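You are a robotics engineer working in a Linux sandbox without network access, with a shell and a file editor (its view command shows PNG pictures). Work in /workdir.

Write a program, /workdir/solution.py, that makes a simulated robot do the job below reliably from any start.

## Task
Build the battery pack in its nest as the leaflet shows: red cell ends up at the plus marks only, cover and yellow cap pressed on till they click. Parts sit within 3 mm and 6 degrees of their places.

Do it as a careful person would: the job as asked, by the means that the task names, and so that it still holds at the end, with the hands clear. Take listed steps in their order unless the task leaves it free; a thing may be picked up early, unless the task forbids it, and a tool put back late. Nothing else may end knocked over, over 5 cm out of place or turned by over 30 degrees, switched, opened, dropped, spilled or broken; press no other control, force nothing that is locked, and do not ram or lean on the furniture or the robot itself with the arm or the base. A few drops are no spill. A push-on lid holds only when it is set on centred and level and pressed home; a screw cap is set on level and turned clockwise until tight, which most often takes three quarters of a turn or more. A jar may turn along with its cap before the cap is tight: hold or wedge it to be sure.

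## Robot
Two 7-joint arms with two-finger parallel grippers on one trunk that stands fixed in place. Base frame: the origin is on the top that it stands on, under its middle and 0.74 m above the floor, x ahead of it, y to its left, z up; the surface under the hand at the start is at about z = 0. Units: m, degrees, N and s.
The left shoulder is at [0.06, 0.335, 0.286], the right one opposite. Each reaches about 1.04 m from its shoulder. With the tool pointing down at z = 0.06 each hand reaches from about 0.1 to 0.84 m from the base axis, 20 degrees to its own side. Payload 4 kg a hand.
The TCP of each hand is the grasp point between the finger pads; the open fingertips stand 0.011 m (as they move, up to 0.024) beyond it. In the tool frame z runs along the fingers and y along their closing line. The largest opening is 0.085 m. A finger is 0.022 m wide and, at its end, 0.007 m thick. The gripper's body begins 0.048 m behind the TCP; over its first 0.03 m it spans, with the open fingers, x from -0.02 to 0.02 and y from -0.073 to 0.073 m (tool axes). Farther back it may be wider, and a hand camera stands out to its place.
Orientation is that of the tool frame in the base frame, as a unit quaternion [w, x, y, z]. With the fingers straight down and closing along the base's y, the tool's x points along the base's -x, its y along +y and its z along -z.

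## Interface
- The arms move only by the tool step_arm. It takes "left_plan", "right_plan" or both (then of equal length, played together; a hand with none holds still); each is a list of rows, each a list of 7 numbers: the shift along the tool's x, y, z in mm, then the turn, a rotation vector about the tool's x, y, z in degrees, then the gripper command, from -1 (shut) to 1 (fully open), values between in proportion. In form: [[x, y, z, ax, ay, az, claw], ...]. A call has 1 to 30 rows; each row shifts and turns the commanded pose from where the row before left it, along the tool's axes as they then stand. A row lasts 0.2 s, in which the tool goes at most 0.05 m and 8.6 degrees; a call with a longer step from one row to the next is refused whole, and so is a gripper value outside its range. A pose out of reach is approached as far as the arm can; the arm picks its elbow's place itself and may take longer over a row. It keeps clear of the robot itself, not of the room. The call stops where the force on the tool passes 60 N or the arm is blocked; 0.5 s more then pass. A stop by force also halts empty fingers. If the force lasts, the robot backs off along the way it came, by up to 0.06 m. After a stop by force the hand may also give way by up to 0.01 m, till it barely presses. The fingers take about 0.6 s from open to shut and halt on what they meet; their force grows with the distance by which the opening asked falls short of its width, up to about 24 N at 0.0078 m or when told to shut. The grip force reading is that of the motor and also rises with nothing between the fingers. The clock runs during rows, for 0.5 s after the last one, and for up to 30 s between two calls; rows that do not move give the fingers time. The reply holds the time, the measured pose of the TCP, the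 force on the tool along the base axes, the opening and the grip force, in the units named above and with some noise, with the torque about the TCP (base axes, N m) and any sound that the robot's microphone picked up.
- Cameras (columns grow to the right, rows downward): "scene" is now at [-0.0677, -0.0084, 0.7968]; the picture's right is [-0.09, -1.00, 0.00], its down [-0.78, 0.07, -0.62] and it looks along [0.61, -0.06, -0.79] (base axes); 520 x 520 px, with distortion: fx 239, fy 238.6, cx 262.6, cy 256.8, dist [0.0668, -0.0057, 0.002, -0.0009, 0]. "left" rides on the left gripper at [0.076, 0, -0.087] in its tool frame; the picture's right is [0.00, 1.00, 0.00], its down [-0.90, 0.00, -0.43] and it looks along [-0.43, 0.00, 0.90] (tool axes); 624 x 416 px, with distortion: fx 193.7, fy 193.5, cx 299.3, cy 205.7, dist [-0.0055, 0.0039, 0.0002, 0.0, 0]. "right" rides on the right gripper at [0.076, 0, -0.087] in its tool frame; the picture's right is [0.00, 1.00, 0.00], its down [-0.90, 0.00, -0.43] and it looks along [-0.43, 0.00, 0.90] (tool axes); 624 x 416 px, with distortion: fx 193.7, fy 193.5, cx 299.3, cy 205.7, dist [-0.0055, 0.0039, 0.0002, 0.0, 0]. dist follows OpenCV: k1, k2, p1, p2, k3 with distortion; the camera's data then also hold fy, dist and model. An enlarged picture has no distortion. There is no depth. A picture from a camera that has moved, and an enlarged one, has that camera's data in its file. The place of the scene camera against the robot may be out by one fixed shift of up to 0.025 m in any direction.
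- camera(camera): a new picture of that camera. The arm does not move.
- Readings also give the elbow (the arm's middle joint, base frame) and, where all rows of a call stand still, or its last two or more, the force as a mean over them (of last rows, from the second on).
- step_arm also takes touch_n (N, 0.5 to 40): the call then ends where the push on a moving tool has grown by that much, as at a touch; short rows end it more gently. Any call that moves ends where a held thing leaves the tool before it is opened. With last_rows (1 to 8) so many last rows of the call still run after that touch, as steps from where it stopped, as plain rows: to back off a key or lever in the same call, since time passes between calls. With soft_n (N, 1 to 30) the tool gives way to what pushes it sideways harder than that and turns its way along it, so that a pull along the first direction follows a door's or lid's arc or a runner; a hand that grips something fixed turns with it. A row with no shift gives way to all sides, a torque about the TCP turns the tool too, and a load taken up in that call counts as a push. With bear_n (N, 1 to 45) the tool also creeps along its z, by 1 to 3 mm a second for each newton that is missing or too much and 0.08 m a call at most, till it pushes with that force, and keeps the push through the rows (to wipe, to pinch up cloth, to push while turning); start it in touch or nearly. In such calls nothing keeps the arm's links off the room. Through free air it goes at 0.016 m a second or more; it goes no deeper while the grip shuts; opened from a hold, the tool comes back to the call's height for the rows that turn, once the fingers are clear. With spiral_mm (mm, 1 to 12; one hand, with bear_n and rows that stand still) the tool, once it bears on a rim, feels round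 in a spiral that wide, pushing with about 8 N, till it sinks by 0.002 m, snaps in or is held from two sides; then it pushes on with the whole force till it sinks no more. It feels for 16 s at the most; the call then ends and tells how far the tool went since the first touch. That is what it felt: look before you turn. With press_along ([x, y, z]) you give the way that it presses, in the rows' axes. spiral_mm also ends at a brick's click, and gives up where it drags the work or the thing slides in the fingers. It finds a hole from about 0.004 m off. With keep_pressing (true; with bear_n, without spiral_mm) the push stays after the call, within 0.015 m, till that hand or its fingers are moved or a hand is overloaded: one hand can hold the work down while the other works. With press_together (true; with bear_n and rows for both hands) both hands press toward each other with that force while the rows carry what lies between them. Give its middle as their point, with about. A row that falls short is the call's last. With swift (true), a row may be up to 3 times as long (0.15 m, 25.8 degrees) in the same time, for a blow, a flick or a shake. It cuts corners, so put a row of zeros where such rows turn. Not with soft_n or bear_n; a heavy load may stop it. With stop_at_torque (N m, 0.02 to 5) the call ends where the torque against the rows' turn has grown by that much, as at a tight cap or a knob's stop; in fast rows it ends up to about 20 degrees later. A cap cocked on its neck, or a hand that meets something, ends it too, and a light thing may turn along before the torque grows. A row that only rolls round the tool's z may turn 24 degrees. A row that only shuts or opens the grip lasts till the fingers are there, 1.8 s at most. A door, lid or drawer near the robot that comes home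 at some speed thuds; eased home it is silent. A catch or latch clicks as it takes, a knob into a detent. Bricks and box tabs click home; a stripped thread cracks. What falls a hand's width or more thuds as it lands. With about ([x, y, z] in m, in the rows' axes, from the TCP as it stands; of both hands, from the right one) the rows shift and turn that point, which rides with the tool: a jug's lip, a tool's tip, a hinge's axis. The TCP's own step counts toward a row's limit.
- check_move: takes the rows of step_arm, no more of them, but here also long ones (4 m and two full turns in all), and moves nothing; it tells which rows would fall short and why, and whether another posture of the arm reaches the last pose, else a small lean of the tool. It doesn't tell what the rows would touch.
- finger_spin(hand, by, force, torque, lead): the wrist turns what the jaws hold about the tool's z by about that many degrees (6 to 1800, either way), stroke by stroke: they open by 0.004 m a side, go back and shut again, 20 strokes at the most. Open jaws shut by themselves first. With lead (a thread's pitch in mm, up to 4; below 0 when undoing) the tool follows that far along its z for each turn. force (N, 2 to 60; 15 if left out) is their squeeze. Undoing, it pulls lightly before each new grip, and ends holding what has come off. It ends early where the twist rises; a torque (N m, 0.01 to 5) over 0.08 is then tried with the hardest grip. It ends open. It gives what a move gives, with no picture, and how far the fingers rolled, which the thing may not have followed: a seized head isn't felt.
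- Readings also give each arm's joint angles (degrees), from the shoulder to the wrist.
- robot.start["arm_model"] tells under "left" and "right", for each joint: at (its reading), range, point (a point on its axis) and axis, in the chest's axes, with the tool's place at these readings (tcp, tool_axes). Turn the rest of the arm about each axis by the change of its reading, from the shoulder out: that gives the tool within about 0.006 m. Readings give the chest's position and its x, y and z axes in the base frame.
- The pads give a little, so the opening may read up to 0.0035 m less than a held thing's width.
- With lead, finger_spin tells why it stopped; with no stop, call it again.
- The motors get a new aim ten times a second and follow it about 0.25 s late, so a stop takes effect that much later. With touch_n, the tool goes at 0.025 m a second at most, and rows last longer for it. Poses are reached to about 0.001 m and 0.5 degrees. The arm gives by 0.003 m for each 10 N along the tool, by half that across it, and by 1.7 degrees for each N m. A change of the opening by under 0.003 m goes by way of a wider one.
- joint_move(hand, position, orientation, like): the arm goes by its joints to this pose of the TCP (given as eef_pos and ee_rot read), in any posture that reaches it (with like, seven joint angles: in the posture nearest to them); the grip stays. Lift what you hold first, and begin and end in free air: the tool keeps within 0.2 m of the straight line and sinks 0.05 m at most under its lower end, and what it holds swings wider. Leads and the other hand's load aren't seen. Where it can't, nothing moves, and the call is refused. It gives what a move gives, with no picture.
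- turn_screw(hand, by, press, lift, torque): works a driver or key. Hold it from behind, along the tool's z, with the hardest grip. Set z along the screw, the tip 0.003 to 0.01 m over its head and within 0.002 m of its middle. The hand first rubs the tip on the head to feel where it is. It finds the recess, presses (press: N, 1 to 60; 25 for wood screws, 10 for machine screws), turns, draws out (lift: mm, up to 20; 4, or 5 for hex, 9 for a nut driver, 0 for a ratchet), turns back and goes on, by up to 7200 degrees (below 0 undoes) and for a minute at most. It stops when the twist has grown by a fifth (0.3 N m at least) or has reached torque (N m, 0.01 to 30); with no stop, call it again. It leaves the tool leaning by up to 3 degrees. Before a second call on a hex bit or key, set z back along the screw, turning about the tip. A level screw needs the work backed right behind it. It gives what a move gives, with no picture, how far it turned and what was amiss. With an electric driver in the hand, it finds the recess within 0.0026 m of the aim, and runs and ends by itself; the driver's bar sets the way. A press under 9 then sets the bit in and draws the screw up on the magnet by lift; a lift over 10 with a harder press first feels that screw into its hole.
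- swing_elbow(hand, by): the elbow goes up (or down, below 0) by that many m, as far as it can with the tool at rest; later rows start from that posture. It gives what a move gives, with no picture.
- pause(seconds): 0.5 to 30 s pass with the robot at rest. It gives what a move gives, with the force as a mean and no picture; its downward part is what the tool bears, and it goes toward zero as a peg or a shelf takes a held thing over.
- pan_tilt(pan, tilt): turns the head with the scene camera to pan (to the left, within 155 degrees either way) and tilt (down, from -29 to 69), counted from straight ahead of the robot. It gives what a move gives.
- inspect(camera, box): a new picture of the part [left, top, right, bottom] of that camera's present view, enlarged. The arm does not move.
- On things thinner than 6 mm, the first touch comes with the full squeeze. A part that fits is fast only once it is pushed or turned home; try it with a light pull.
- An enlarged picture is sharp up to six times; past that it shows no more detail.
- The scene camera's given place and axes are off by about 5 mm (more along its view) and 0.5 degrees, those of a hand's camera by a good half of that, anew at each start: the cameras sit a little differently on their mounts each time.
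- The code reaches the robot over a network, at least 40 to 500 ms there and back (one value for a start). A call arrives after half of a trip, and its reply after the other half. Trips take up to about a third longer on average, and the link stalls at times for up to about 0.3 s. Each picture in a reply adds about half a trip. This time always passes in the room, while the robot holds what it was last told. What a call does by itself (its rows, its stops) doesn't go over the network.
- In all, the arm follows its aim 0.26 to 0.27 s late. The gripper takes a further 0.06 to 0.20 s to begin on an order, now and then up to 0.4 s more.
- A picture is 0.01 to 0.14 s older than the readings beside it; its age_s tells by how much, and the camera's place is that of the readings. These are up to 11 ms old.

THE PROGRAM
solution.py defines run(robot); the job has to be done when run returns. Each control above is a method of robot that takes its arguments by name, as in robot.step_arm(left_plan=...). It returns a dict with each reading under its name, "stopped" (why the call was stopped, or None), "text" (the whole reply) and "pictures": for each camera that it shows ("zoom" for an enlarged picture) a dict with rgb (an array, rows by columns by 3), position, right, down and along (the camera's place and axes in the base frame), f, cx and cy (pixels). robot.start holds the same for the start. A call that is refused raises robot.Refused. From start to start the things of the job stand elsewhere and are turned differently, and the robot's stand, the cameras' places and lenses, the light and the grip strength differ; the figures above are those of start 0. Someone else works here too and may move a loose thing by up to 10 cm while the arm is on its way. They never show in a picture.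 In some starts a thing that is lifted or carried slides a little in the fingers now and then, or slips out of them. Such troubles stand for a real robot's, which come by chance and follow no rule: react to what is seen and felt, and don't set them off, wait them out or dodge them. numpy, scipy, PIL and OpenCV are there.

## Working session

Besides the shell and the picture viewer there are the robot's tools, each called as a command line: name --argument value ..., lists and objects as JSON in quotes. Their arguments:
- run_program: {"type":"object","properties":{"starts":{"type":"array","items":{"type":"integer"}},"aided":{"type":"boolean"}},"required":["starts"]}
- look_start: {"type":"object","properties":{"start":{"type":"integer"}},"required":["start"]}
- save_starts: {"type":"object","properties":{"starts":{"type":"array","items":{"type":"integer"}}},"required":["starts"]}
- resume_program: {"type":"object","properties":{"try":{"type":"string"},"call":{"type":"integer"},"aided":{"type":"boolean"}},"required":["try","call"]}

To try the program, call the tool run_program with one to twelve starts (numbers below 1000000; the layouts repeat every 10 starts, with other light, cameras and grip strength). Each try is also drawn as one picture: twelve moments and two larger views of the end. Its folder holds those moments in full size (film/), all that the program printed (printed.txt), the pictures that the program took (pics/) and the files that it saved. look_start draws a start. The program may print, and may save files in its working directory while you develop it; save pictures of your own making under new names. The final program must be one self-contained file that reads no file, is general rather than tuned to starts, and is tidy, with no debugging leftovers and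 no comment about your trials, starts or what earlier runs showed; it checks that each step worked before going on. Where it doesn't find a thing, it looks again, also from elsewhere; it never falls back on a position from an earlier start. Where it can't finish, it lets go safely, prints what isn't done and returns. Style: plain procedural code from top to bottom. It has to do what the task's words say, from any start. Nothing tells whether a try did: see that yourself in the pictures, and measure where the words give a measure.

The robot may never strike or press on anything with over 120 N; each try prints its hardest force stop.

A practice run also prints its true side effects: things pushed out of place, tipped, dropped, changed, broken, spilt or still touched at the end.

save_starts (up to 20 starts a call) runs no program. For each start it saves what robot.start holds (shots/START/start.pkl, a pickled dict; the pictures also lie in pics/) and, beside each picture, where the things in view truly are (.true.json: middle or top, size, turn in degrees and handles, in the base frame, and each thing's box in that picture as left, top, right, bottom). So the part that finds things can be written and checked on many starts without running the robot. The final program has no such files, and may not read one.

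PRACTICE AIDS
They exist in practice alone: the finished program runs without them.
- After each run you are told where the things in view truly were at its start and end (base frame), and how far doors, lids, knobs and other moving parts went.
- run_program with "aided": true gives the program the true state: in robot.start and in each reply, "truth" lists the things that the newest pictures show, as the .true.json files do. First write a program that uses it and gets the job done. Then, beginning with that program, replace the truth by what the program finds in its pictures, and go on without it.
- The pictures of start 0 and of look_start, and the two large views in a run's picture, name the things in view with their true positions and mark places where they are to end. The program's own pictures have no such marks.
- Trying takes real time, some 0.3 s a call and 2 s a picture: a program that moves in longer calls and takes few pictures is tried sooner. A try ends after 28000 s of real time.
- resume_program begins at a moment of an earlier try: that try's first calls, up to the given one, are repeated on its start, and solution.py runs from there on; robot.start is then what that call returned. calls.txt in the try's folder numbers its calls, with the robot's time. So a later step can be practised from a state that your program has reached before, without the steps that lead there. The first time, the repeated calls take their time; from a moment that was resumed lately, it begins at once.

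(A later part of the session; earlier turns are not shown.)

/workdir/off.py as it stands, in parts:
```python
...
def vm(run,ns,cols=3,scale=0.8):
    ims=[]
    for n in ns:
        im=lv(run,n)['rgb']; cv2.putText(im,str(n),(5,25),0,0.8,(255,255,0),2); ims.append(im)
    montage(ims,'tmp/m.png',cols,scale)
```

```bash
cd /workdir && cat src/main.py && cat src/dev.py && cat off.py
```

```text
# ---------------------------------------------------------------- looking

def mounted(view, correction):
    """The view with its camera put where the correction of the mount says."""
    axes = view['given axes']
    return dict(view, eye=view['tool'][0] + axes @ (lens[view['hand']]['place'] + correction[:3]),
                axes=axes @ Rotation.from_rotvec(correction[3:], degrees=True).as_matrix())


def look(robot, hand, points=None):
    """An enlarged picture from a hand's camera that holds these points, or else a wide one."""
    p, R = tcp(hand)
    camera = lens[hand]
    width, height = camera['size']
    if points is None:
        middle, half = camera['centre'] + [0, -0.42 * camera['f']], 0.64 * camera['f']
    else:
        axes = R @ camera['axes']
        pixels = project(dict(camera, eye=p + axes @ camera['place'], axes=axes), points).clip(0, camera['size'])
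        middle = (pixels.min(axis=0) + pixels.max(axis=0)) / 2
        half = max(np.ptp(pixels[:, 0]) / 3, np.ptp(pixels[:, 1]) / 2, 35)
    half = np.array([1.5, 1]) * min(half, height / 2, width / 3)
    middle = np.clip(middle, half, camera['size'] - half)
    picture = robot.inspect(camera=hand, box=[int(round(v)) for v in (*(middle - half), *(middle + half))])['pictures']['zoom']
    view = {'hand': hand, 'tool': (p, R), 'given axes': np.array([picture[k] for k in ('right', 'down', 'along')]).T,
            'f': picture['f'], 'centre': np.array([picture['cx'], picture['cy']]),
            'image': balanced(picture['rgb'], hand), 'colours': {}}
    return mark_fingers(mounted(view, mount[hand]), opening(hand))


def surround(kind, pose, margin):
    length, width, height = MODELS[kind]['size']
    return placed(box(length + 2 * margin, width + 2 * margin, 0, height), pose)


def park(robot, hand):
    travel(robot, hand, np.array([420.0, pack.get('y', 0) + 400 * SIDE[hand], 300.0]), upright(180), 300)


def survey(robot):
    """Wide pictures of the whole table."""
    views = []
    for hand in HANDS:
        for y in (190, 440):
            travel(robot, hand, np.array([400.0, y * SIDE[hand], 330.0]), upright(180), 330, 85)
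            views.append(look(robot, hand))
    return views


def best_in(views, kind, floors, avoid=()):
    finds = [locate(view, kind, floor, np.array([420, view['eye'][1]]), 300, avoid) for view in views for floor in floors]
    return max(finds, key=lambda find: find[1])


def calibrate(robot, nest):
    """Fit the nest's pose and the mounts of both hand cameras to pictures of the nest's marks."""
    shots = []
    for hand in HANDS:
        for swing, back, aside, height in ((0, 60, 90, 190), (90, 10, 0, 105), (0, 20, -70, 105), (-90, 40, 0, 105)):
            R = upright(180 + swing * SIDE[hand])
            travel(robot, hand, nest[0] + [0, aside * SIDE[hand], height] - back * R[:, 0], R, height, 85)
            view = look(robot, hand, surround('nest', nest, -5))
            pose, _ = search(view, 'nest', 0, nest[0], 12)
            if pose is not None:
                pose, share = fit(view, 'nest', sweep(view, 'nest', pose, (4, 4, 4, 0, 0, 2)), (5, 5, 4, 0.5, 0.5, 3))
                edges = edges_near(view, 'nest', pose, 0.8)
                if share > 0.5:
                    shots.append((view, edges[edges[:, 7] > 0]))
        if sum(view['hand'] == hand for view, _ in shots) < 3:
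            raise Trouble("the nest's marks could not be measured")
        park(robot, hand)
    spread = np.tile([4, 4, 4, 0.4, 0.4, 0.4], 2)

    def errors(x):
        pose = level(x[0], x[1], 0, x[2])
        corrections = dict(zip(HANDS, x[3:].reshape(2, 6)))
        return np.concatenate([misfit(mounted(view, corrections[view['hand']]), pose, edges) for view, edges in shots]
                              + [0.5 * x[3:] / spread])

    x = least_squares(errors, np.r_[nest[0][:2], yaw_of(nest[1]), np.zeros(12)]).x
    x = least_squares(errors, x, loss='soft_l1', f_scale=0.2).x
    mount.update(zip(HANDS, x[3:].reshape(2, 6)))
    return level(x[0], x[1], 0, x[2])


# ---------------------------------------------------------------- gripping

# Ways to hold each kind, the best first: the axis along which the fingers close, the width there,
# the grip's place along the part's length and the height of the fingertips over its foot.
GRIPS = {
    'shell': [('y', width, x, z) for width, z in ((55.8, 13), (50, 20.3)) for x in (0, 14, -14, 28, -28)],
    'plus cell': [('x', 18, 0, 50)],
    'minus cell': [('x', 18, 0, 52)],
    'frame': [('y', 50, x, z) for z in (4, 10) for x in (0, 14, -14, 28, -28)],
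    'narrow plate': [('x', 2, 0, 6)],
    'wide plate': [('x', 2, 0, 6)],
    'board': [('y', 32, -26, z) for z in (7, 13)],
    'spring': [('y', 10.4, 4, 3.5)],
    'button': [('y', 26, 0, 6)],
    'cover': [('y', 56, x, z) for z in (42, 56) for x in (0, 15, -15)],
    'cap': [(axis, width, 0, z) for z in (3, 7) for axis, width in (('y', 44.6), ('x', 28.6))],
}


def obstacles(but):
    """Boxes (pose, length, width, top) of all that stands on the table."""
    boxes = [(pose, *MODELS[kinds[name]]['size'][:2], pose[0][2] + MODELS[kinds[name]]['size'][2])
             for name, pose in where.items() if name != but]
    return boxes + [(pack['nest'], 175, 115, 12), (pack['nest'], 127, 69, 19), (pack['nest'], 114, 57, pack['top'])]


def clearance(tool, width, boxes):
    """The least gap between the gripper, coming straight down to this pose, and the boxes."""
    half, tip = width / 2, tip_length(width)
    profile = [(11, half, 0), (11, half + 8, 0), (13, half + 14, 9), (13, half + 16, 33), (18, half + 32, 43),
               (20, half + 34, 60), (20, max(half + 34, 60), 80), (38, 72, 100)]
    points = [(a * x, b * y, tip - h) for x, y, h in profile for a in (-1, -0.5, 0, 0.5, 1) for b in (-1, 1)]
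    points = placed(np.array(points + [(x, y, -70) for x in (50, 75, 100) for y in (-25, 0, 25)], float), tool)
    gaps = []
    for pose, length, breadth, top in boxes:
        local = abs((points - pose[0]) @ pose[1])
        beside = np.maximum(local[:, 0] - length / 2, local[:, 1] - breadth / 2)
        gaps.append(np.maximum(beside, points[:, 2] - top + 1).min())
    return min(gaps)


def joined(a, b):
    return a[0] + a[1] @ b[0], a[1] @ b[1]


def inverse(pose):
    return -pose[1].T @ pose[0], pose[1].T


def alike(kind, pose, like=None):
    """The poses in which the thing looks the same as in this one."""
    period = MODELS[kind]['period']
    if period:
        return [shifted(pose, [0, 0, 0, 0, 0, angle]) for angle in range(0, 360, period)]
    return [level(*pose[0], yaw_of(like[1]) + angle) for angle in range(0, 360, 45)]


def plan_grip(hand, name, goal):
    """The best way to take the thing so that it can be set at the goal."""
    kind, boxes, options = kinds[name], obstacles(name), []
    easy = 180 - 25 * SIDE[hand]
    for rank, (axis, width, x, z) in enumerate(GRIPS[kind]):
        for yaw in (0, 180) if axis == 'y' else (90, 270):
            grip = np.array([x, 0, z + tip_length(width)]), upright(yaw)
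            ends = alike(kind, goal, goal)[::4] if 'cell' in kind else [goal] if kind == 'spring' else alike(kind, goal)
            for pose in alike(kind, where[name], goal):
                for play in (10, 6):
                    tool = joined(pose, grip)
                    gap = clearance(tool, width + play, boxes)
                    for end in ends:
                        strain = max(abs(heading(hand, R) - easy) for R in (tool[1], end[1] @ grip[1]))
                        cost = 30 * max(0, 3 - gap) + rank + (10 - play) + strain / 50 + 5 * max(0, strain - 135)
                        options.append((cost, dict(pose=pose, grip=grip, end=end, width=width, open=width + play)))
    return min(options, key=lambda option: option[0])[1]


def sky():
    """The height that clears all on the table."""
    return max(top for *_, top in obstacles(None)) + 14


def find_again(robot, hand, name):
    """Look for a thing that is not where it was: first around that place, then over the whole table."""
    kind, old = kinds[name], where[name]
    others = [pose[0] for other, pose in where.items() if other != name and kinds[other] == kind] + [pack['nest'][0]]
    floors = sorted({old[0][2], 0, 4})
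    travel(robot, hand, np.array([max(old[0][0] - 70, 330), old[0][1], 230]), upright(180), 230, 85)
    pose, sure = best_in([look(robot, hand)], kind, floors, others)
    if sure < 0.3:
        pose, sure = best_in(survey(robot), kind, floors, others)
    if sure < 0.3:
        raise Trouble('the %s is not to be found' % name)
    where[name] = pose


def pick(robot, hand, name, goal):
    """Take the thing. Returns the plan, with the thing's pose in the tool frame."""
    kind, low = kinds[name], False
    for _ in range(8):
        plan = plan_grip(hand, name, goal)
        pose = plan['pose']
        p, R = joined(pose, plan['grip'])
        tip = tip_length(plan['open'])
        top = pose[0][2] + MODELS[kind]['size'][2]
        hover = np.r_[p[:2], top + 22 + tip]
        if not low and clearance((hover, R), plan['open'], obstacles(name)) < 25:
            hover[2] = max(hover[2], sky() + tip)
        travel(robot, hand, hover, R, hover[2] if low else sky() + tip + 10, plan['open'])
        view = look(robot, hand, surround(kind, pose, 14))
        found, sure = locate(view, kind, pose[0][2], pose[0], 12)
        if sure < 0.3:
            low = False
            find_again(robot, hand, name)
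            continue
        found = min(alike(kind, found, pose), key=lambda other: angle_between(other[1], pose[1]))
        where[name] = found
        if np.linalg.norm(found[0] - pose[0]) < 6 and angle_between(found[1], pose[1]) < 6 and hover[2] < top + 40 + tip:
            break
        low = angle_between(found[1], pose[1]) < 20
    else:
        raise Trouble('the %s does not stay in view' % name)
    p, R = joined(found, plan['grip'])
    above = np.r_[p[:2], top + 3 + tip]
    if move(robot, hand, [(above, R)]) or move(robot, hand, [(p, R)], step=4, touch_n=4):
        raise Trouble('the fingers met something beside the %s' % name)
    before = tcp(hand)
    width = set_jaws(robot, hand, 0)
    if not plan['width'] - min(2.5, plan['width'] / 2) < width < plan['width'] + 2:
        raise Trouble('the fingers did not close on the %s' % name)
    seen, meant = joined(inverse(before), found), inverse(plan['grip'])
    plan['held'] = np.array([seen[0][0], meant[0][1], seen[0][2]]), meant[1]
    plan['holds'] = width
    return plan


def check_hold(robot, hand, name, plan):
    """See how the thing sits in the fingers now."""
    if abs(opening(hand) - plan['holds']) > min(2.5, plan['holds'] / 2):
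        raise Trouble('the %s has left the fingers' % name)
    kind, tool = kinds[name], tcp(hand)
    pose = joined(tool, plan['held'])
    view = look(robot, hand, surround(kind, pose, 6))
    across = abs(plan['held'][1].T[:, 1])
    found, share = fit(view, kind, pose, np.r_[3 - 2.6 * across, 0.3 + 4 * across])
    return joined(inverse(tool), found), share


# ---------------------------------------------------------------- setting in

NUDGES = [(0, 0), (0, 0), (1, 0), (-1, 0), (0, 1), (0, -1), (1, 1), (-1, -1), (1, -1), (-1, 1), (2, 0), (-2, 0), (0, 2), (0, -2)]


def insert(robot, hand, name, plan, entry, lowest, push):
    """Lower the held thing until its foot is at the goal, or at the lowest height that the fingers allow.
    entry is the height at which its foot can first meet something."""
    end = plan['end']

    def tool_at(height, nudge=(0, 0)):
        return joined((np.r_[end[0][:2] + nudge, height], end[1]), inverse(plan['held']))

    def foot():
        return joined(tcp(hand), plan['held'])[0][2]

    p, R = tcp(hand)
    below = -plan['held'][0] @ R.T @ UP
    if move(robot, hand, [(aim[hand][0] + 24 * UP, aim[hand][1])], step=8, rest=0):
        raise Trouble('the %s could not be lifted' % name)
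    travel(robot, hand, *tool_at(entry + 8), sky() + below)
    check_hold(robot, hand, name, plan)
    for nudge in NUDGES:
        nudge = 1.1 * np.array(nudge)
        stopped = move(robot, hand, [tool_at(entry + 1.5, nudge)], step=4, touch_n=push) or settle(robot, hand, *tool_at(entry + 1.5, nudge))
        if stopped:
            raise Trouble('the %s met something over its place' % name)
        stop = max(lowest, end[0][2] - 2.5)
        bias = (aim[hand][0] - tool_at(entry + 1.5, nudge)[0]) * [0.5, 0.5, 0]
        p, R = tool_at(stop, nudge)
        move(robot, hand, [(p + bias, R)], step=3, touch_n=push)
        if abs(opening(hand) - plan['holds']) > min(2.5, plan['holds'] / 2):
            raise Trouble('the %s has left the fingers' % name)
        if foot() < max(lowest, end[0][2]) + 1.6:
            return
        move(robot, hand, [tool_at(entry + 5, nudge)], step=8)
    raise Trouble('the %s does not go in' % name)


def press(robot, hand, limit):
    """Push on in small steps until something clicks. Returns whether it did."""
    del sounds[:]
    p, R = aim[hand]
    for depth in np.arange(1.2, 18, 1.2):
        stopped = move(robot, hand, [(p - depth * UP, R)], rest=3)
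        if 'snap' in ' '.join(sounds) or stopped or force(hand)[2] > limit:
            break
    move(robot, hand, [(tcp(hand)[0], R)])
    return 'snap' in ' '.join(sounds)


def let_go(robot, hand, width, height):
    set_jaws(robot, hand, width)
    p, R = aim[hand]
    move(robot, hand, [(np.r_[p[:2], max(p[2], height)], R)], step=12)


def fit_in(robot, name, x, y, seat, entry, push=6, fingers_above=0):
    """Take the thing and set it in the pack with its foot at (x, y, seat) in the nest's axes."""
    kind = kinds[name]
    goal = joined(pack['nest'], level(x, y, seat, 0))
    hand = 'left' if where[name][0][1] > pack['y'] else 'right'
    if pack.get('hand', hand) != hand:
        park(robot, pack['hand'])
    pack['hand'] = hand
    plan = pick(robot, hand, name, goal)
    del where[name]
    tips = -plan['held'][0] @ plan['held'][1] @ UP - tip_length(plan['width'])
    del sounds[:]
    insert(robot, hand, name, plan, entry, fingers_above - tips, push)
    top = seat + MODELS[kind]['size'][2]
    pack['top'] = max(pack['top'], top)
    clicked = 'snap' in ' '.join(sounds)
    if kind in ('cover', 'cap') and not clicked:
        clicked = press(robot, hand, 14)
    let_go(robot, hand, plan['width'] + 6, pack['top'] + 50)
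    if kind in ('cover', 'cap') and not clicked:
        spot = joined(goal, (np.array([10, 0, 70]) if kind == 'cover' else 12.3 * UP, np.eye(3)))[0]
        R = aim[hand][1]
        travel(robot, hand, spot + (tip_length(0) + 15) * UP, R, 0, 0)
        move(robot, hand, [(spot + (tip_length(0) - 2) * UP, R)], step=2, touch_n=3)
        clicked = press(robot, hand, 27)
        let_go(robot, hand, 40, pack['top'] + 50)
    view = look(robot, hand, surround(kind, goal, 10))
    found, share = fit(view, kind, plan['end'], (3, 3, 0, 0, 0, 3))
    return found, share, clicked


def nearest(kind):
    names = [name for name in where if kinds[name] == kind]
    if not names:
        raise Trouble('no %s is left' % kind)
    return min(names, key=lambda name: np.linalg.norm(where[name][0] - pack['nest'][0]))


def add(name, kind, pose):
    where[name], kinds[name] = pose, kind


def take_stock(robot):
    views = survey(robot)
    nest, sure = best_in(views, 'nest', [0])
    if sure < 0.3:
        raise Trouble('the nest is not to be found')
    pack.update(y=nest[0][1], top=19)
    pack['nest'] = calibrate(robot, nest)
    views = [mounted(view, mount[view['hand']]) for view in views]
    for name, kind, floor in (('rack', 'rack', 0), ('shell', 'shell', 0), ('frame', 'frame', 0), ('cap', 'cap', 0),
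                              ('board', 'board', 0), ('cover', 'cover', 0), ('narrow plate', 'narrow plate', 4),
                              ('wide plate', 'wide plate', 4), ('other wide plate', 'wide plate', 4), ('button', 'button', 4)):
        pose, sure = best_in(views, kind, [floor], [where[other][0] for other in where if kinds[other] == kind])
        if sure < 0.12:
            raise Trouble('the %s is not to be found' % name)
        add(name, kind, pose)
    row = where['button'][0] - where['narrow plate'][0]
    add('spring', 'spring', level(*(where['button'][0] - 41 * row / np.linalg.norm(row)), 0))
    view = max(views, key=lambda view: -abs(view['eye'][1] - where['rack'][0][1]))
    for k, (x, y) in enumerate(RACK_HOLES):
        pose = joined(where['rack'], level(x, y, 6, 0))
        redness = sample(colour(view, 'reddish'), project(view, placed(disc(11, 65, 65), pose)), 0).mean()
        add('cell %d' % (k + 1), 'plus cell' if redness > 0.4 else 'minus cell', pose)


def build(robot):
    take_stock(robot)
    fit_in(robot, 'shell', 0, 0, 8, 19, 8)
    for x in COLUMNS[::2]:
        for y in (12.5, -12.5):
            fit_in(robot, nearest('plus cell'), x, y, 11, 32.5)
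    for x in COLUMNS[1::2]:
        for y in (12.5, -12.5):
            fit_in(robot, nearest('minus cell'), x, y, 11, 32.5, fingers_above=78)
    fit_in(robot, 'frame', 0, 0, 66, 77)
    fit_in(robot, 'narrow plate', TABS[0], 0, 77.2, 82.5, 4)
    fit_in(robot, nearest('wide plate'), TABS[1], 0, 77.2, 82.5, 4)
    fit_in(robot, nearest('wide plate'), TABS[2], 0, 77.2, 82.5, 4)
    fit_in(robot, 'board', 0, 0, 81.6, 94, 4)
    fit_in(robot, 'spring', 43, 0, 83, 92, 3)
    fit_in(robot, 'button', 43, 0, 87, 96, 3)
    fit_in(robot, 'cover', 0, 0, 28.5, 106, 4)
    fit_in(robot, 'cap', -26, 0, 99, 106, 4)


def run(robot):
    note(robot.start)
    for hand in HANDS:
        picture, (p, R) = robot.start['pictures'][hand], tcp(hand)
        axes = np.array([picture[k] for k in ('right', 'down', 'along')]).T
        lens[hand] = dict(place=(np.array(picture['position']) * 1000 - p) @ axes, axes=R.T @ axes, f=picture['f'],
                          centre=np.array([picture['cx'], picture['cy']]), size=np.array(picture['rgb'].shape[1::-1]))
        mount[hand], jaws[hand] = np.zeros(6), 85
    for hand in HANDS:
        note(robot.joint_move(hand=hand, position=[0.42, 0.24 * SIDE[hand], 0.33], orientation=[0, 1, 0, 0],
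                              like=[20, 25, 0, 85, 0, 70, -20]))
        aim[hand] = tcp(hand)
    try:
        build(robot)
    except Trouble as trouble:
        print('Not finished:', trouble)
    for hand in HANDS:
        park(robot, hand)


# ==== DEV
import pickle, time, traceback
np.set_printoptions(suppress=True, precision=1, linewidth=200)
LOG = open('log.txt', 'w')
def log(*a): print(*a, file=LOG, flush=True)
def ps(p): return 'none' if p is None else '%s%s' % (p[0].round(1), Rotation.from_matrix(p[1]).as_euler('xyz', degrees=True).round(1))
D = dict(n=0, calls=0, truth=None)
def wrap_(name, after=None, before=None):
    f = globals()[name]
    def g(*a, **k):
        if before: before(*a, **k)
        r = f(*a, **k)
        if after: after(r, *a, **k)
        return r
    globals()[name] = g
def a_look(v, robot, hand, points=None):
    D['n'] += 1; v['n'] = D['n']
    d = {k: x for k, x in v.items() if k not in ('image', 'colours', 'covered', 'fingers')}; d['jpg'] = cv2.imencode('.png', D['rgb'][..., ::-1])[1]; d['gain'] = gains.get(hand); d['truth'] = D['truth']
    d['lens'] = dict(lens); d['pack'] = dict(pack); d['w'] = opening(hand)
    pickle.dump(d, open('v%03d.pkl' % D['n'], 'wb'))
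wrap_('look', a_look)
wrap_('locate', lambda r, v, kind, floor, c, rad, avoid=(): (rad < 200 or r[1] > .2) and log('  locate v%d' % v['n'], kind, ps(r[0]), '%.2f' % r[1]))
wrap_('calibrate', lambda r, *a: log('calib', ps(r), mount))
wrap_('pick', lambda r, robot, hand, name, goal: log('  picked', hand, 'psi %.0f' % heading(hand, tcp(hand)[1]), 'grip', r['grip'][0], 'held', r['held'][0], 'w %.1f' % r['holds'], 'f', now[hand + '_finger_force']))
def a_hold(r, robot, hand, name, plan):
    log('  hold v%d' % D['n'], r[0][0] - plan['held'][0], Rotation.from_matrix(r[0][1] @ plan['held'][1].T).as_rotvec(degrees=True), '%.2f' % r[1])
wrap_('check_hold', a_hold)
wrap_('insert', lambda r, robot, hand, name, plan, *a: log('  inserted', ps(joined(inverse(plan['end']), joined(tcp(hand), plan['held'])))))
wrap_('fit_in', lambda r, robot, name, x, y, seat, *a, **k: log('  after v%d' % D['n'], ps(joined(inverse(joined(pack['nest'], level(x, y, seat, 0))), r[0])), '%.2f' % r[1], r[2]),
      lambda robot, name, *a, **k: log(name, 'call', D['calls'], 't', now['clock']))
run0 = run
def run(robot):
    t0 = time.time()
    def hook(name):
        f = getattr(robot, name)
        def g(**k):
            D['calls'] += 1
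            r = f(**k)
            if name == 'inspect': D['rgb'] = r['pictures']['zoom']['rgb']; D['truth'] = r.get('truth')
            extra = [l for l in r['text'].split('\n') if not l.startswith(('left', 'right', 'clock', 'chest', 'head ', 'truth')) and 'as much as was asked' not in l]
            if extra and name != 'inspect': log('    >> call', D['calls'], r.get('clock'), *[l[:230] for l in extra])
            if r.get('stopped') and name == 'step_arm':
                h = 'left' if 'left_plan' in k else 'right'; log('    stop', D['calls'], np.array(r[h + '_eef_pos']) * 1000, r[h + '_wrist_force'], 'w', r[h + '_gripper_width'])
            return r
        setattr(robot, name, g)
    for n in ('step_arm', 'inspect', 'joint_move'): hook(n)
    try: run0(robot)
    except Exception: log(traceback.format_exc()); print(traceback.format_exc()[-400:])
    log('END', D['calls'], now['clock'], 'real %.0f' % (time.time() - t0))
import sys,time
from tools import montage,load,glob,C0,Image
exec(open('src/motion.py').read()+open('src/vision.py').read())
np.set_printoptions(precision=2,suppress=True,linewidth=200)
CAM=np.load('tmp/cam.npy')
def mkview(f,hand=None,cal=True):
    p=load(f); hand=hand or p['hand']; t,R=p['tcp']
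    if abs(t).max()<5: t=t*1000
    C=np.stack([p['right'],p['down'],p['along']],1); m=(CAM[:6] if hand=='left' else CAM[6:])*cal
    eye=t+C@C0.T@(np.array([76.4,0,-86.6])+m[:3]); C=C@Rotation.from_rotvec(m[3:],degrees=True).as_matrix()
    w=p.get('w',85)
    return mark_fingers(dict(rgb=p['rgb'],image=balanced(p['rgb'],hand),colours={},eye=eye,axes=C,f=p['f'],centre=np.array([p['cx'],p['cy']]),tool=(t,R)),w)
def draw(view,kind,pose,im=None,edges=True):
    im=np.ascontiguousarray(view['rgb'].copy()) if im is None else im
    if pose is None: return im
    if edges:
        e=edges_near(view,kind,pose,1.0); m=misfit(view,pose,e)
        for q,c,d in zip(project(view,placed(e[:,:3],pose)),e[:,7],m):
            cv2.circle(im,tuple((q*16).astype(int)),20,(0,255,255) if c and abs(d)<0.5 else (255,0,255),-1,cv2.LINE_AA,4)
    else:
        for n,P in MODELS[kind]['edges']: cv2.polylines(im,[(cv2.convexHull(project(view,placed(P,pose)).astype(np.float32))*16).astype(np.int32)],True,(255,0,255),1,cv2.LINE_AA,4)
    return im
def ps(pose): return 'none' if pose is None else '%s %s'%(pose[0].round(1),Rotation.from_matrix(pose[1]).as_euler('xyz',degrees=True).round(1))
exec(open('src/main.py').read())
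def lv(run,n):
    d=load(glob.glob('runs/%03d_*'%run)[0]+'/v%03d.pkl'%n if isinstance(run,int) else glob.glob('runs/'+run+'*')[0]+'/v%03d.pkl'%n)
    d['rgb']=cv2.imdecode(d['jpg'],1)[...,::-1].copy(); gains[d['hand']]=d['gain']; d['image']=balanced(d['rgb'],d['hand']); d['colours']={}
    lens.update(d['lens']); pack.update(d['pack']); return mark_fingers(d,d['w'])
def vm(run,ns,cols=3,scale=0.8):
    ims=[]
    for n in ns:
        im=lv(run,n)['rgb']; cv2.putText(im,str(n),(5,25),0,0.8,(255,255,0),2); ims.append(im)
    montage(ims,'tmp/m.png',cols,scale)
```

```bash
cd /workdir && ls runs | tail -5; ls runs/017_start11 | head -20; cut -c1-220 runs/017_start11/log.txt
```

```text
014_start0
015_start0
016_start11
017_start11
017_start13
calls.txt
film
film.png
log.txt
pics
printed.txt
solution.py
v001.pkl
v002.pkl
v003.pkl
v004.pkl
v005.pkl
v006.pkl
v007.pkl
v008.pkl
v009.pkl
v010.pkl
v011.pkl
v012.pkl
v013.pkl
  locate v1 nest [424.4 -55.    0. ][ 0.   0.  90.1] 0.61
  locate v3 nest [427.8 -50.3   0. ][ 0.   0.  89.9] 0.60
calib [424.9 -49.8   0. ][ 0.   0.  89.9] {'left': array([-1.2,  0. ,  1. ,  0.5, -0.5,  0. ]), 'right': array([-0.8,  1.5, -2. , -0.4,  0.1,  0.2])}
  locate v3 rack [ 485.2 -298.7    0. ][ 0.  0. 90.] 0.57
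  locate v4 rack [ 486.2 -299.7    0. ][ 0.   0.  90.3] 0.65
  locate v2 shell [387.9 295.2   0. ][ 0.   0.  99.2] 0.27
  locate v3 shell [ 386.8 -217.3    0. ][  0.    0.  106.6] 0.43
  locate v4 shell [ 389.2 -217.3    0. ][  0.    0.  105.9] 0.65
  locate v1 frame [258.7 -18.5   0. ][ 0.   0.  86.8] 0.26
  locate v3 frame [ 284.8 -273.3    0. ][ 0.   0.  93.3] 0.68
  locate v4 frame [ 285.4 -273.4    0. ][ 0.   0.  93.4] 0.71
  locate v3 cap [ 423.2 -479.7    0. ][ 0.   0.  79.9] 1.00
  locate v4 cap [ 423.9 -479.7    0. ][ 0.   0.  80.1] 1.00
  locate v1 board [405.7 148.7   0. ][ 0.  0. 65.] 1.00
  locate v2 board [405.1 149.2   0. ][ 0.   0.  65.1] 0.81
  locate v1 cover [405.7 303.4   0. ][ 0.  0. 99.] 0.87
  locate v2 cover [405.3 304.1   0. ][ 0.   0.  99.2] 0.94
  locate v1 narrow plate [563.5  79.3   4. ][ 0.   0.  91.2] 1.00
  locate v2 narrow plate [560.9 181.8   4. ][ 0.   0.  90.8] 0.49
  locate v3 narrow plate [562.3  78.4   4. ][ 0.   0.  92.6] 1.00
  locate v1 wide plate [561.3 192.3   4. ][ 0.   0.  91.1] 1.00
  locate v2 wide plate [560.6 192.7   4. ][ 0.   0.  90.6] 1.00
  locate v1 wide plate [562.5 131.3   4. ][ 0.   0.  91.2] 1.00
  locate v1 button [559.6 284.1   4. ][ 0.   0.  91.1] 0.80
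  locate v2 button [558.6 284.2   4. ][ 0.   0.  91.5] 0.90
shell call 28 t 71.3
  locate v13 shell [ 389.4 -217.2    0. ][  0.    0.  106.4] 0.60
  locate v14 shell [ 389.6 -217.1    0. ][  0.    0.  106.3] 0.54
  picked right psi 287 grip [14.  0. 33.] held [-13.8   0.   32.4] w 55.5 f 34.8
  hold v15 [-0.7 -0.   0.9] [ 0.2 -0.6  0.4] 0.51
    stop 43 [425.4 -35.9  40.5] [-0.8, 0.3, 0.4] w 0.0555
  inserted [ 0.2 -0.5  0.1][0.  0.  0.2]
  after v16 [-0. -1.  0.][ 0.   0.  -0.1] 0.60 False
cell 1 call 46 t 101.3
  locate v17 plus cell [ 462.1 -215.9    6. ][0. 0. 0.] 0.82
  picked right psi 180 grip [ 0.   0.  74.4] held [-0.3  0.  74. ] w 18.4 f 34.7
  hold v18 [ 0.3  0.1 -1.2] [-0.1 -0.5 -0. ] 0.99
    stop 57 [412.6 -92.9  85.1] [-1.1, -0.5, 0.6] w 0.0184
  inserted [0.1 0.  0.1][ 0.  -0.1 -0. ]
  after v19 [0.  0.1 0. ][ 0.   0.  -1.9] 0.80 False
cell 7 call 60 t 124.5
  locate v20 plus cell [ 508.2 -258.     6. ][0. 0. 0.] 0.82
  picked right psi 180 grip [ 0.   0.  74.4] held [ 0.2  0.  74.1] w 18.4 f 35.1
  hold v21 [ 0.5  0.6 -1.2] [-0.7 -0.5 -0. ] 0.99
  inserted [0.  0.  0.3][ 0.  -0.1 -0. ]
  after v22 [-0.4 -0.   0. ][0. 0. 1.] 0.80 False
cell 3 call 76 t 149.5
  locate v23 plus cell [ 462.3 -299.9    6. ][0. 0. 0.] 0.83
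  picked right psi 180 grip [ 0.   0.  74.4] held [-1.1  0.  75.3] w 18.4 f 34.3
  hold v24 [ 0.8 -0.6 -1.6] [ 0.6 -0.7 -0. ] 0.99
    stop 89 [414.1 -50.4  86.1] [-0.4, -0.2, 0.8] w 0.0184
  inserted [-0.7 -0.6 -0.2][-0.   0.1 -0. ]
  after v25 [ 0.  -0.9  0. ][0.  0.  0.2] 0.80 False
cell 9 call 92 t 174.4
  locate v26 plus cell [ 508.3 -341.9    6. ][0. 0. 0.] 0.80
  picked right psi 180 grip [ 0.   0.  74.4] held [-0.   0.  74.9] w 18.2 f 34.4
  hold v27 [ 0.3 -1.  -1.4] [ 1.  -0.6  0.1] 0.98
  inserted [ 0.1 -0.2  0. ][-0.   0.2 -0. ]
  after v28 [ 1.2 -0.4  0. ][0.  0.  0.4] 0.81 False
cell 5 call 108 t 201.4
  locate v29 plus cell [ 462.3 -383.9    6. ][0. 0. 0.] 0.83
  picked right psi 180 grip [ 0.   0.  74.4] held [-0.4  0.  73.5] w 18.2 f 35.2
  hold v30 [ 0.6  0.1 -1. ] [-0.2 -0.5 -0. ] 1.00
  inserted [ 0.8 -0.8  0.2][-0.2 -0.  -0. ]
  after v31 [ 0.7 -0.8  0. ][0.  0.  0.5] 0.80 False
cell 10 call 123 t 227.4
  locate v32 plus cell [ 508.5 -383.7    6. ][0. 0. 0.] 0.83
  picked right psi 180 grip [ 0.   0.  74.4] held [ 0.4  0.  72.7] w 18.2 f 34.8
  hold v33 [ 0.1 -0.3 -1.1] [ 0.3 -0.5 -0. ] 1.00
    stop 133 [437.5  -6.2  84. ] [-0.2, -0.3, 0.7] w 0.0182
  inserted [ 0.8 -0.4  0.3][ 0.  -0.1 -0. ]
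  after v34 [ 1.1 -0.   0. ][0.  0.  0.5] 0.81 False
cell 6 call 136 t 250.5
  locate v35 minus cell [ 508.2 -216.     6. ][0. 0. 0.] 0.81
  picked right psi 180 grip [ 0.   0.  76.4] held [-0.   0.  76.4] w 18.5 f 35.1
  hold v36 [ 0.5 -0.2 -1.7] [ 0.2 -0.7 -0. ] 0.99
  inserted [ 0.4 -0.6 14.9][ 0.  -0.1 -0. ]
  after v37 [ 0.2 -0.3  0. ][ 0.   0.  -1.7] 0.80 False
cell 2 call 149 t 269.5
  locate v38 minus cell [ 462.1 -257.7    6. ][0. 0. 0.] 0.82
  picked right psi 180 grip [ 0.   0.  76.4] held [ 0.2  0.  76.4] w 18.2 f 34.7
  hold v39 [ 0.7  0.  -1.9] [-0.1 -0.7 -0. ] 0.95
  inserted [-0.2 -0.4 15.5][-0.1  0.1 -0.1]
  after v40 [ 0.6 -0.2  0. ][ 0.   0.  -1.4] 0.80 False
cell 8 call 162 t 288.3
  locate v41 minus cell [ 508.4 -299.7    6. ][0. 0. 0.] 0.81
  picked right psi 180 grip [ 0.   0.  76.4] held [-0.7  0.  75.6] w 18.4 f 34.7
  hold v42 [ 0.4  0.4 -1.5] [-0.5 -0.7 -0. ] 1.00
  inserted [ 0.3  0.2 16. ][-0.   0.1 -0. ]
  after v43 [-0.2  0.5  0. ][0.  0.  0.6] 0.80 False
cell 4 call 178 t 311.9
  locate v44 minus cell [ 462.  -341.8    6. ][0. 0. 0.] 0.81
  picked right psi 180 grip [ 0.   0.  76.4] held [-0.2  0.  75.4] w 18.5 f 34.2
  hold v45 [ 0.6 -0.1 -1.5] [ 0.1 -0.7 -0. ] 0.99
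  inserted [-0.5  0.1 16.6][-0.   0.2 -0. ]
  after v46 [0.2 0.3 0. ][ 0.   0.  -2.6] 0.81 False
frame call 194 t 336.4
  locate v47 frame [ 283.8 -274.3    0. ][ 0.   0.  93.2] 0.95
  picked right psi 273 grip [ 0.   0.  25.1] held [ 0.   0.  25.3] w 50.0 f 34.8
  hold v48 [-0.5 -0.3  2.3] [ 0.2 -1.4  0.4] 0.60
  inserted [ 0.7 -0.5 -0. ][-0.2  0.   0.2]
  after v49 [1.4 0.5 0. ][0.  0.  0.5] 0.53 False
narrow plate call 209 t 360.8
  locate v50 narrow plate [562.4  78.8   4. ][ 0.   0.  91.1] 1.00
  locate v51 narrow plate [562.   78.4   4. ][ 0.   0.  91.1] 0.90
  picked left psi 181 grip [ 0.   0.  30.3] held [ 0.4  0.  31.7] w 1.7 f 28.2
  hold v52 [-0.6  0.2 -0.7] [-0.  -0.   0.1] 1.00
  inserted [-0.8 -0.3 -0.2][ 0.  -0.1 -0. ]
  after v53 [-0.5  0.5  0. ][0.  0.  0.2] 1.00 False
other wide plate call 227 t 390.5
  locate v54 wide plate [560.8 130.8   4. ][ 0.   0.  91.2] 0.75
  picked left psi 181 grip [ 0.   0.  30.3] held [ 0.1  0.  30.1] w 1.8 f 28.2
  hold v55 [-0.7  0.2  0.9] [ 0.1 -0.4 -0.1] 0.99
    stop 239 [424.1 -60.5 107.5] [0.0, 0.4, 0.3] w 0.0018
  inserted [-0.   0.8  0.2][ 0.1  0.2 -0. ]
  after v56 [-0.2  1.3  0. ][0. 0. 0.] 0.99 False
wide plate call 242 t 412.6
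  locate v57 wide plate [559.5 191.7   4. ][ 0.   0.  91.3] 0.75
  picked left psi 181 grip [ 0.   0.  30.3] held [ 0.1  0.  30.1] w 1.9 f 28.5
  hold v58 [-0.8  0.2  0.9] [ 0.  -0.2 -0.1] 0.97
    stop 255 [425.5 -18.5 107.4] [-0.8, 0.2, 0.8] w 0.0019
  inserted [-0.9 -0.7  0.1][-0.1  0.   0.4]
  after v59 [-0.9  0.3  0. ][0.  0.  0.4] 0.92 False
board call 258 t 436.5
  locate v60 board [404.5 148.    0. ][ 0.   0.  64.9] 0.88
  picked left psi 65 grip [-26.    0.   30.5] held [-25.2   0.   30.5] w 32.0 f 34.6
  hold v61 [-0.8  0.2  1.3] [ 0.   0.4 -0. ] 0.98
    stop 271 [424.1 -74.9 112. ] [0.3, -0.3, -0.6] w 0.032
  inserted [ 0.1  0.7 -0.1][-0.2 -0.  -0. ]
  after v62 [0.3 0.7 0. ][ 0.  0. -0.] 0.89 False
spring call 274 t 462.1
  locate v63 spring [559.2 242.1   4. ][0. 0. 0.] 0.72
  locate v64 spring [558.8 242.3   4. ][0. 0. 0.] 0.51
  picked left psi 90 grip [ 4.  0. 28.] held [ 4.2  0.  27.6] w 11.3 f 34.7
  hold v65 [-2.6  0.4  2.5] [ 0.  -0.4  0. ] 0.64
    stop 288 [424.5  -2.4 109.6] [-0.2, 0.8, 0.6] w 0.0109
  inserted [ 0.3  0.5 -1. ][ 0.  -0.2 -0. ]
  after v66 [-1.6  0.7  0. ][0.  0.  0.4] 0.59 False
button call 291 t 487.5
  locate v67 button [557.8 283.9   4. ][ 0.   0.  91.2] 0.96
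  picked left psi 91 grip [ 0.  0. 30.] held [-0.3  0.  30.1] w 26.2 f 35.1
  hold v68 [-0.2  0.3  0.4] [-0.1  1.9  0.2] 1.00
    stop 301 [425.2  -7.3 117.2] [-0.1, -0.2, 1.3] w 0.0262
  inserted [-0.1 -0.3  0.1][-0.1 -0.1 -0.1]
  after v69 [ 0.1 -0.2  0. ][ 0.  0. -0.] 0.81 False
cover call 304 t 509.2
  locate v70 cover [404.3 303.4   0. ][ 0.  0. 99.] 0.80
  picked left psi 99 grip [ 0.   0.  61.9] held [ 0.3  0.  61.7] w 56.0 f 34.7
  hold v71 [-0.7 -0.   1. ] [ 0.3 -0.1  0.1] 0.84
    >> call 317 536.7 heard: snap
    stop 317 [425.1 -49.2  89.8] [-0.7, 0.3, -0.8] w 0.056
  inserted [ 0.1  0.2 -0.4][0.3 0.2 0.2]
  after v72 [ 0.2 -0.2  0. ][0.  0.  0.2] 0.55 True
cap call 320 t 540.5
  locate v73 cap [ 424.4 -479.2    0. ][ 0.   0.  79.8] 0.98
  picked right psi 260 grip [ 0.  0. 25.] held [-1.2  0.  26.2] w 44.7 f 35.0
  hold v74 [ 0.1  0.  -1.2] [-0.3  1.4  0.2] 1.00
    stop 333 [424.8 -74.5 125.5] [-0.2, 0.3, 1.1] w 0.0447
  inserted [-0.1 -0.2  0.3][-0.2 -0.1 -0.1]
    >> call 337 572.5 heard: snap
  after v75 [ 0.2 -0.4  0. ][   0.     0.  -179.9] 0.98 True
END 343 583.2 real 1040
```

```bash
cd /workdir && cut -c1-260 runs/017_start13/log.txt | tail -50
```

```text
  after v24 [0.7 0.4 0. ][  0.    0.  179.9] 0.81 False
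cell 9 call 90 t 173.8
  locate v25 plus cell [ 508.  -341.9    6. ][0. 0. 0.] 0.82
  picked right psi 180 grip [ 0.   0.  74.4] held [-0.1  0.  74.3] w 18.4 f 32.8
  hold v26 [ 0.3  0.5 -1.1] [-0.6 -0.2 -0. ] 0.99
    stop 103 [437.6 -49.7  85.5] [0.6, 0.0, 0.2] w 0.0184
  inserted [-0.1  0.   0.2][-0.  -0.1  0. ]
  after v27 [-0.3  0.3  0. ][   0.     0.  -179.4] 0.80 False
cell 5 call 106 t 200.4
  locate v28 plus cell [ 461.8 -383.8    6. ][0. 0. 0.] 0.81
  picked right psi 180 grip [ 0.   0.  74.4] held [ 0.1  0.  75. ] w 18.6 f 33.2
  hold v29 [ 0.4  0.1 -1. ] [-0.2 -0.5 -0. ] 1.00
  inserted [ 0.1 -0.1  0.4][0. 0. 0.]
  after v30 [-0.1  0.4  0. ][   0.    0. -180.] 0.81 False
cell 10 call 122 t 228.2
  locate v31 plus cell [ 508.1 -383.9    6. ][0. 0. 0.] 0.82
  picked right psi 180 grip [ 0.   0.  74.4] held [ 0.6  0.  74.3] w 18.4 f 33.4
  hold v32 [ 0.3 -0.6 -1.1] [ 0.5 -0.5 -0. ] 0.99
  inserted [1.2 0.6 0.3][0.1 0.3 0. ]
  after v33 [-0.5 -0.2  0. ][   0.     0.  -179.7] 0.80 False
cell 6 call 136 t 253.2
  locate v34 minus cell [ 507.9 -215.8    6. ][0. 0. 0.] 0.83
  picked right psi 180 grip [ 0.   0.  76.4] held [ 1.1  0.  77.2] w 18.5 f 32.5
  hold v35 [ 0.4  0.5 -1.8] [-0.6 -0.7 -0. ] 0.99
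  inserted [-0.7 -0.1 14.3][-0.1  0.1  0. ]
  after v36 [-0.1  0.2  0. ][  0.    0.  179.7] 0.80 False
cell 2 call 150 t 273.9
  locate v37 minus cell [ 462. -258.    6.][0. 0. 0.] 0.81
  picked right psi 180 grip [ 0.   0.  76.4] held [ 1.3  0.  76.3] w 18.1 f 33.1
  hold v38 [ 0.5  0.5 -1.6] [-0.7 -0.5 -0. ] 1.00
  inserted [ 0.3  0.2 15.1][0.2 0.1 0.1]
  after v39 [-0.6  0.2  0. ][   0.     0.  -179.3] 0.81 False
cell 8 call 163 t 293.0
  locate v40 minus cell [ 508. -300.    6.][0. 0. 0.] 0.82
  picked right psi 180 grip [ 0.   0.  76.4] held [ 0.4  0.  75.4] w 18.6 f 32.9
  hold v41 [ 0.4 -0.7 -1.7] [ 0.6 -0.7 -0. ] 0.98
  inserted [ 0.2 -0.5 16.8][0.2 0.  0. ]
  after v42 [0.5 0.8 0. ][  0.    0.  179.5] 0.79 False
cell 4 call 179 t 317.2
  locate v43 minus cell [ 462.1 -342.1    6. ][0. 0. 0.] 0.82
  picked right psi 180 grip [ 0.   0.  76.4] held [-0.   0.  76.5] w 18.4 f 32.8
  hold v44 [ 0.4 -0.  -1.4] [-0.1 -0.5 -0. ] 0.99
  inserted [-0.4  1.  13.2][0.1 0.  0. ]
  after v45 [ 0.4 -0.1  0. ][  0.    0.  179.4] 0.81 False
frame call 195 t 342.7
  locate v46 frame [ 327.7 -418.2    0. ][  0.   0. 122.] 0.76
  picked right psi 302 grip [ 0.   0.  25.1] held [ 0.   0.  24.6] w 50.3 f 32.5
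  hold v47 [ 1.4 -0.4  4. ] [0.  3.9 0.2] 0.62
    stop 204 [427.3 -49.4 105.5] [0.2, 0.3, 1.3] w 0.0503
END 206 366.8 real 617
```

```bash
cd /workdir && cat > tmp/a.py <<'E'
exec(open('off.py').read())
vm('017_start13',[46,47],2,1.0)
E
python tmp/a.py; sed -n 198,208p runs/017_start13/calls.txt | cut -c1-300; cat runs/017_start13/printed.txt
```

```text
198 349.4 s step_arm
199 351.3 s step_arm
200 352.8 s step_arm
201 354.1 s step_arm
202 358.6 s step_arm
203 358.8 s inspect
204 360.2 s step_arm
205 361.5 s step_arm
206 366.8 s step_arm
Not finished: the frame met something over its place
```

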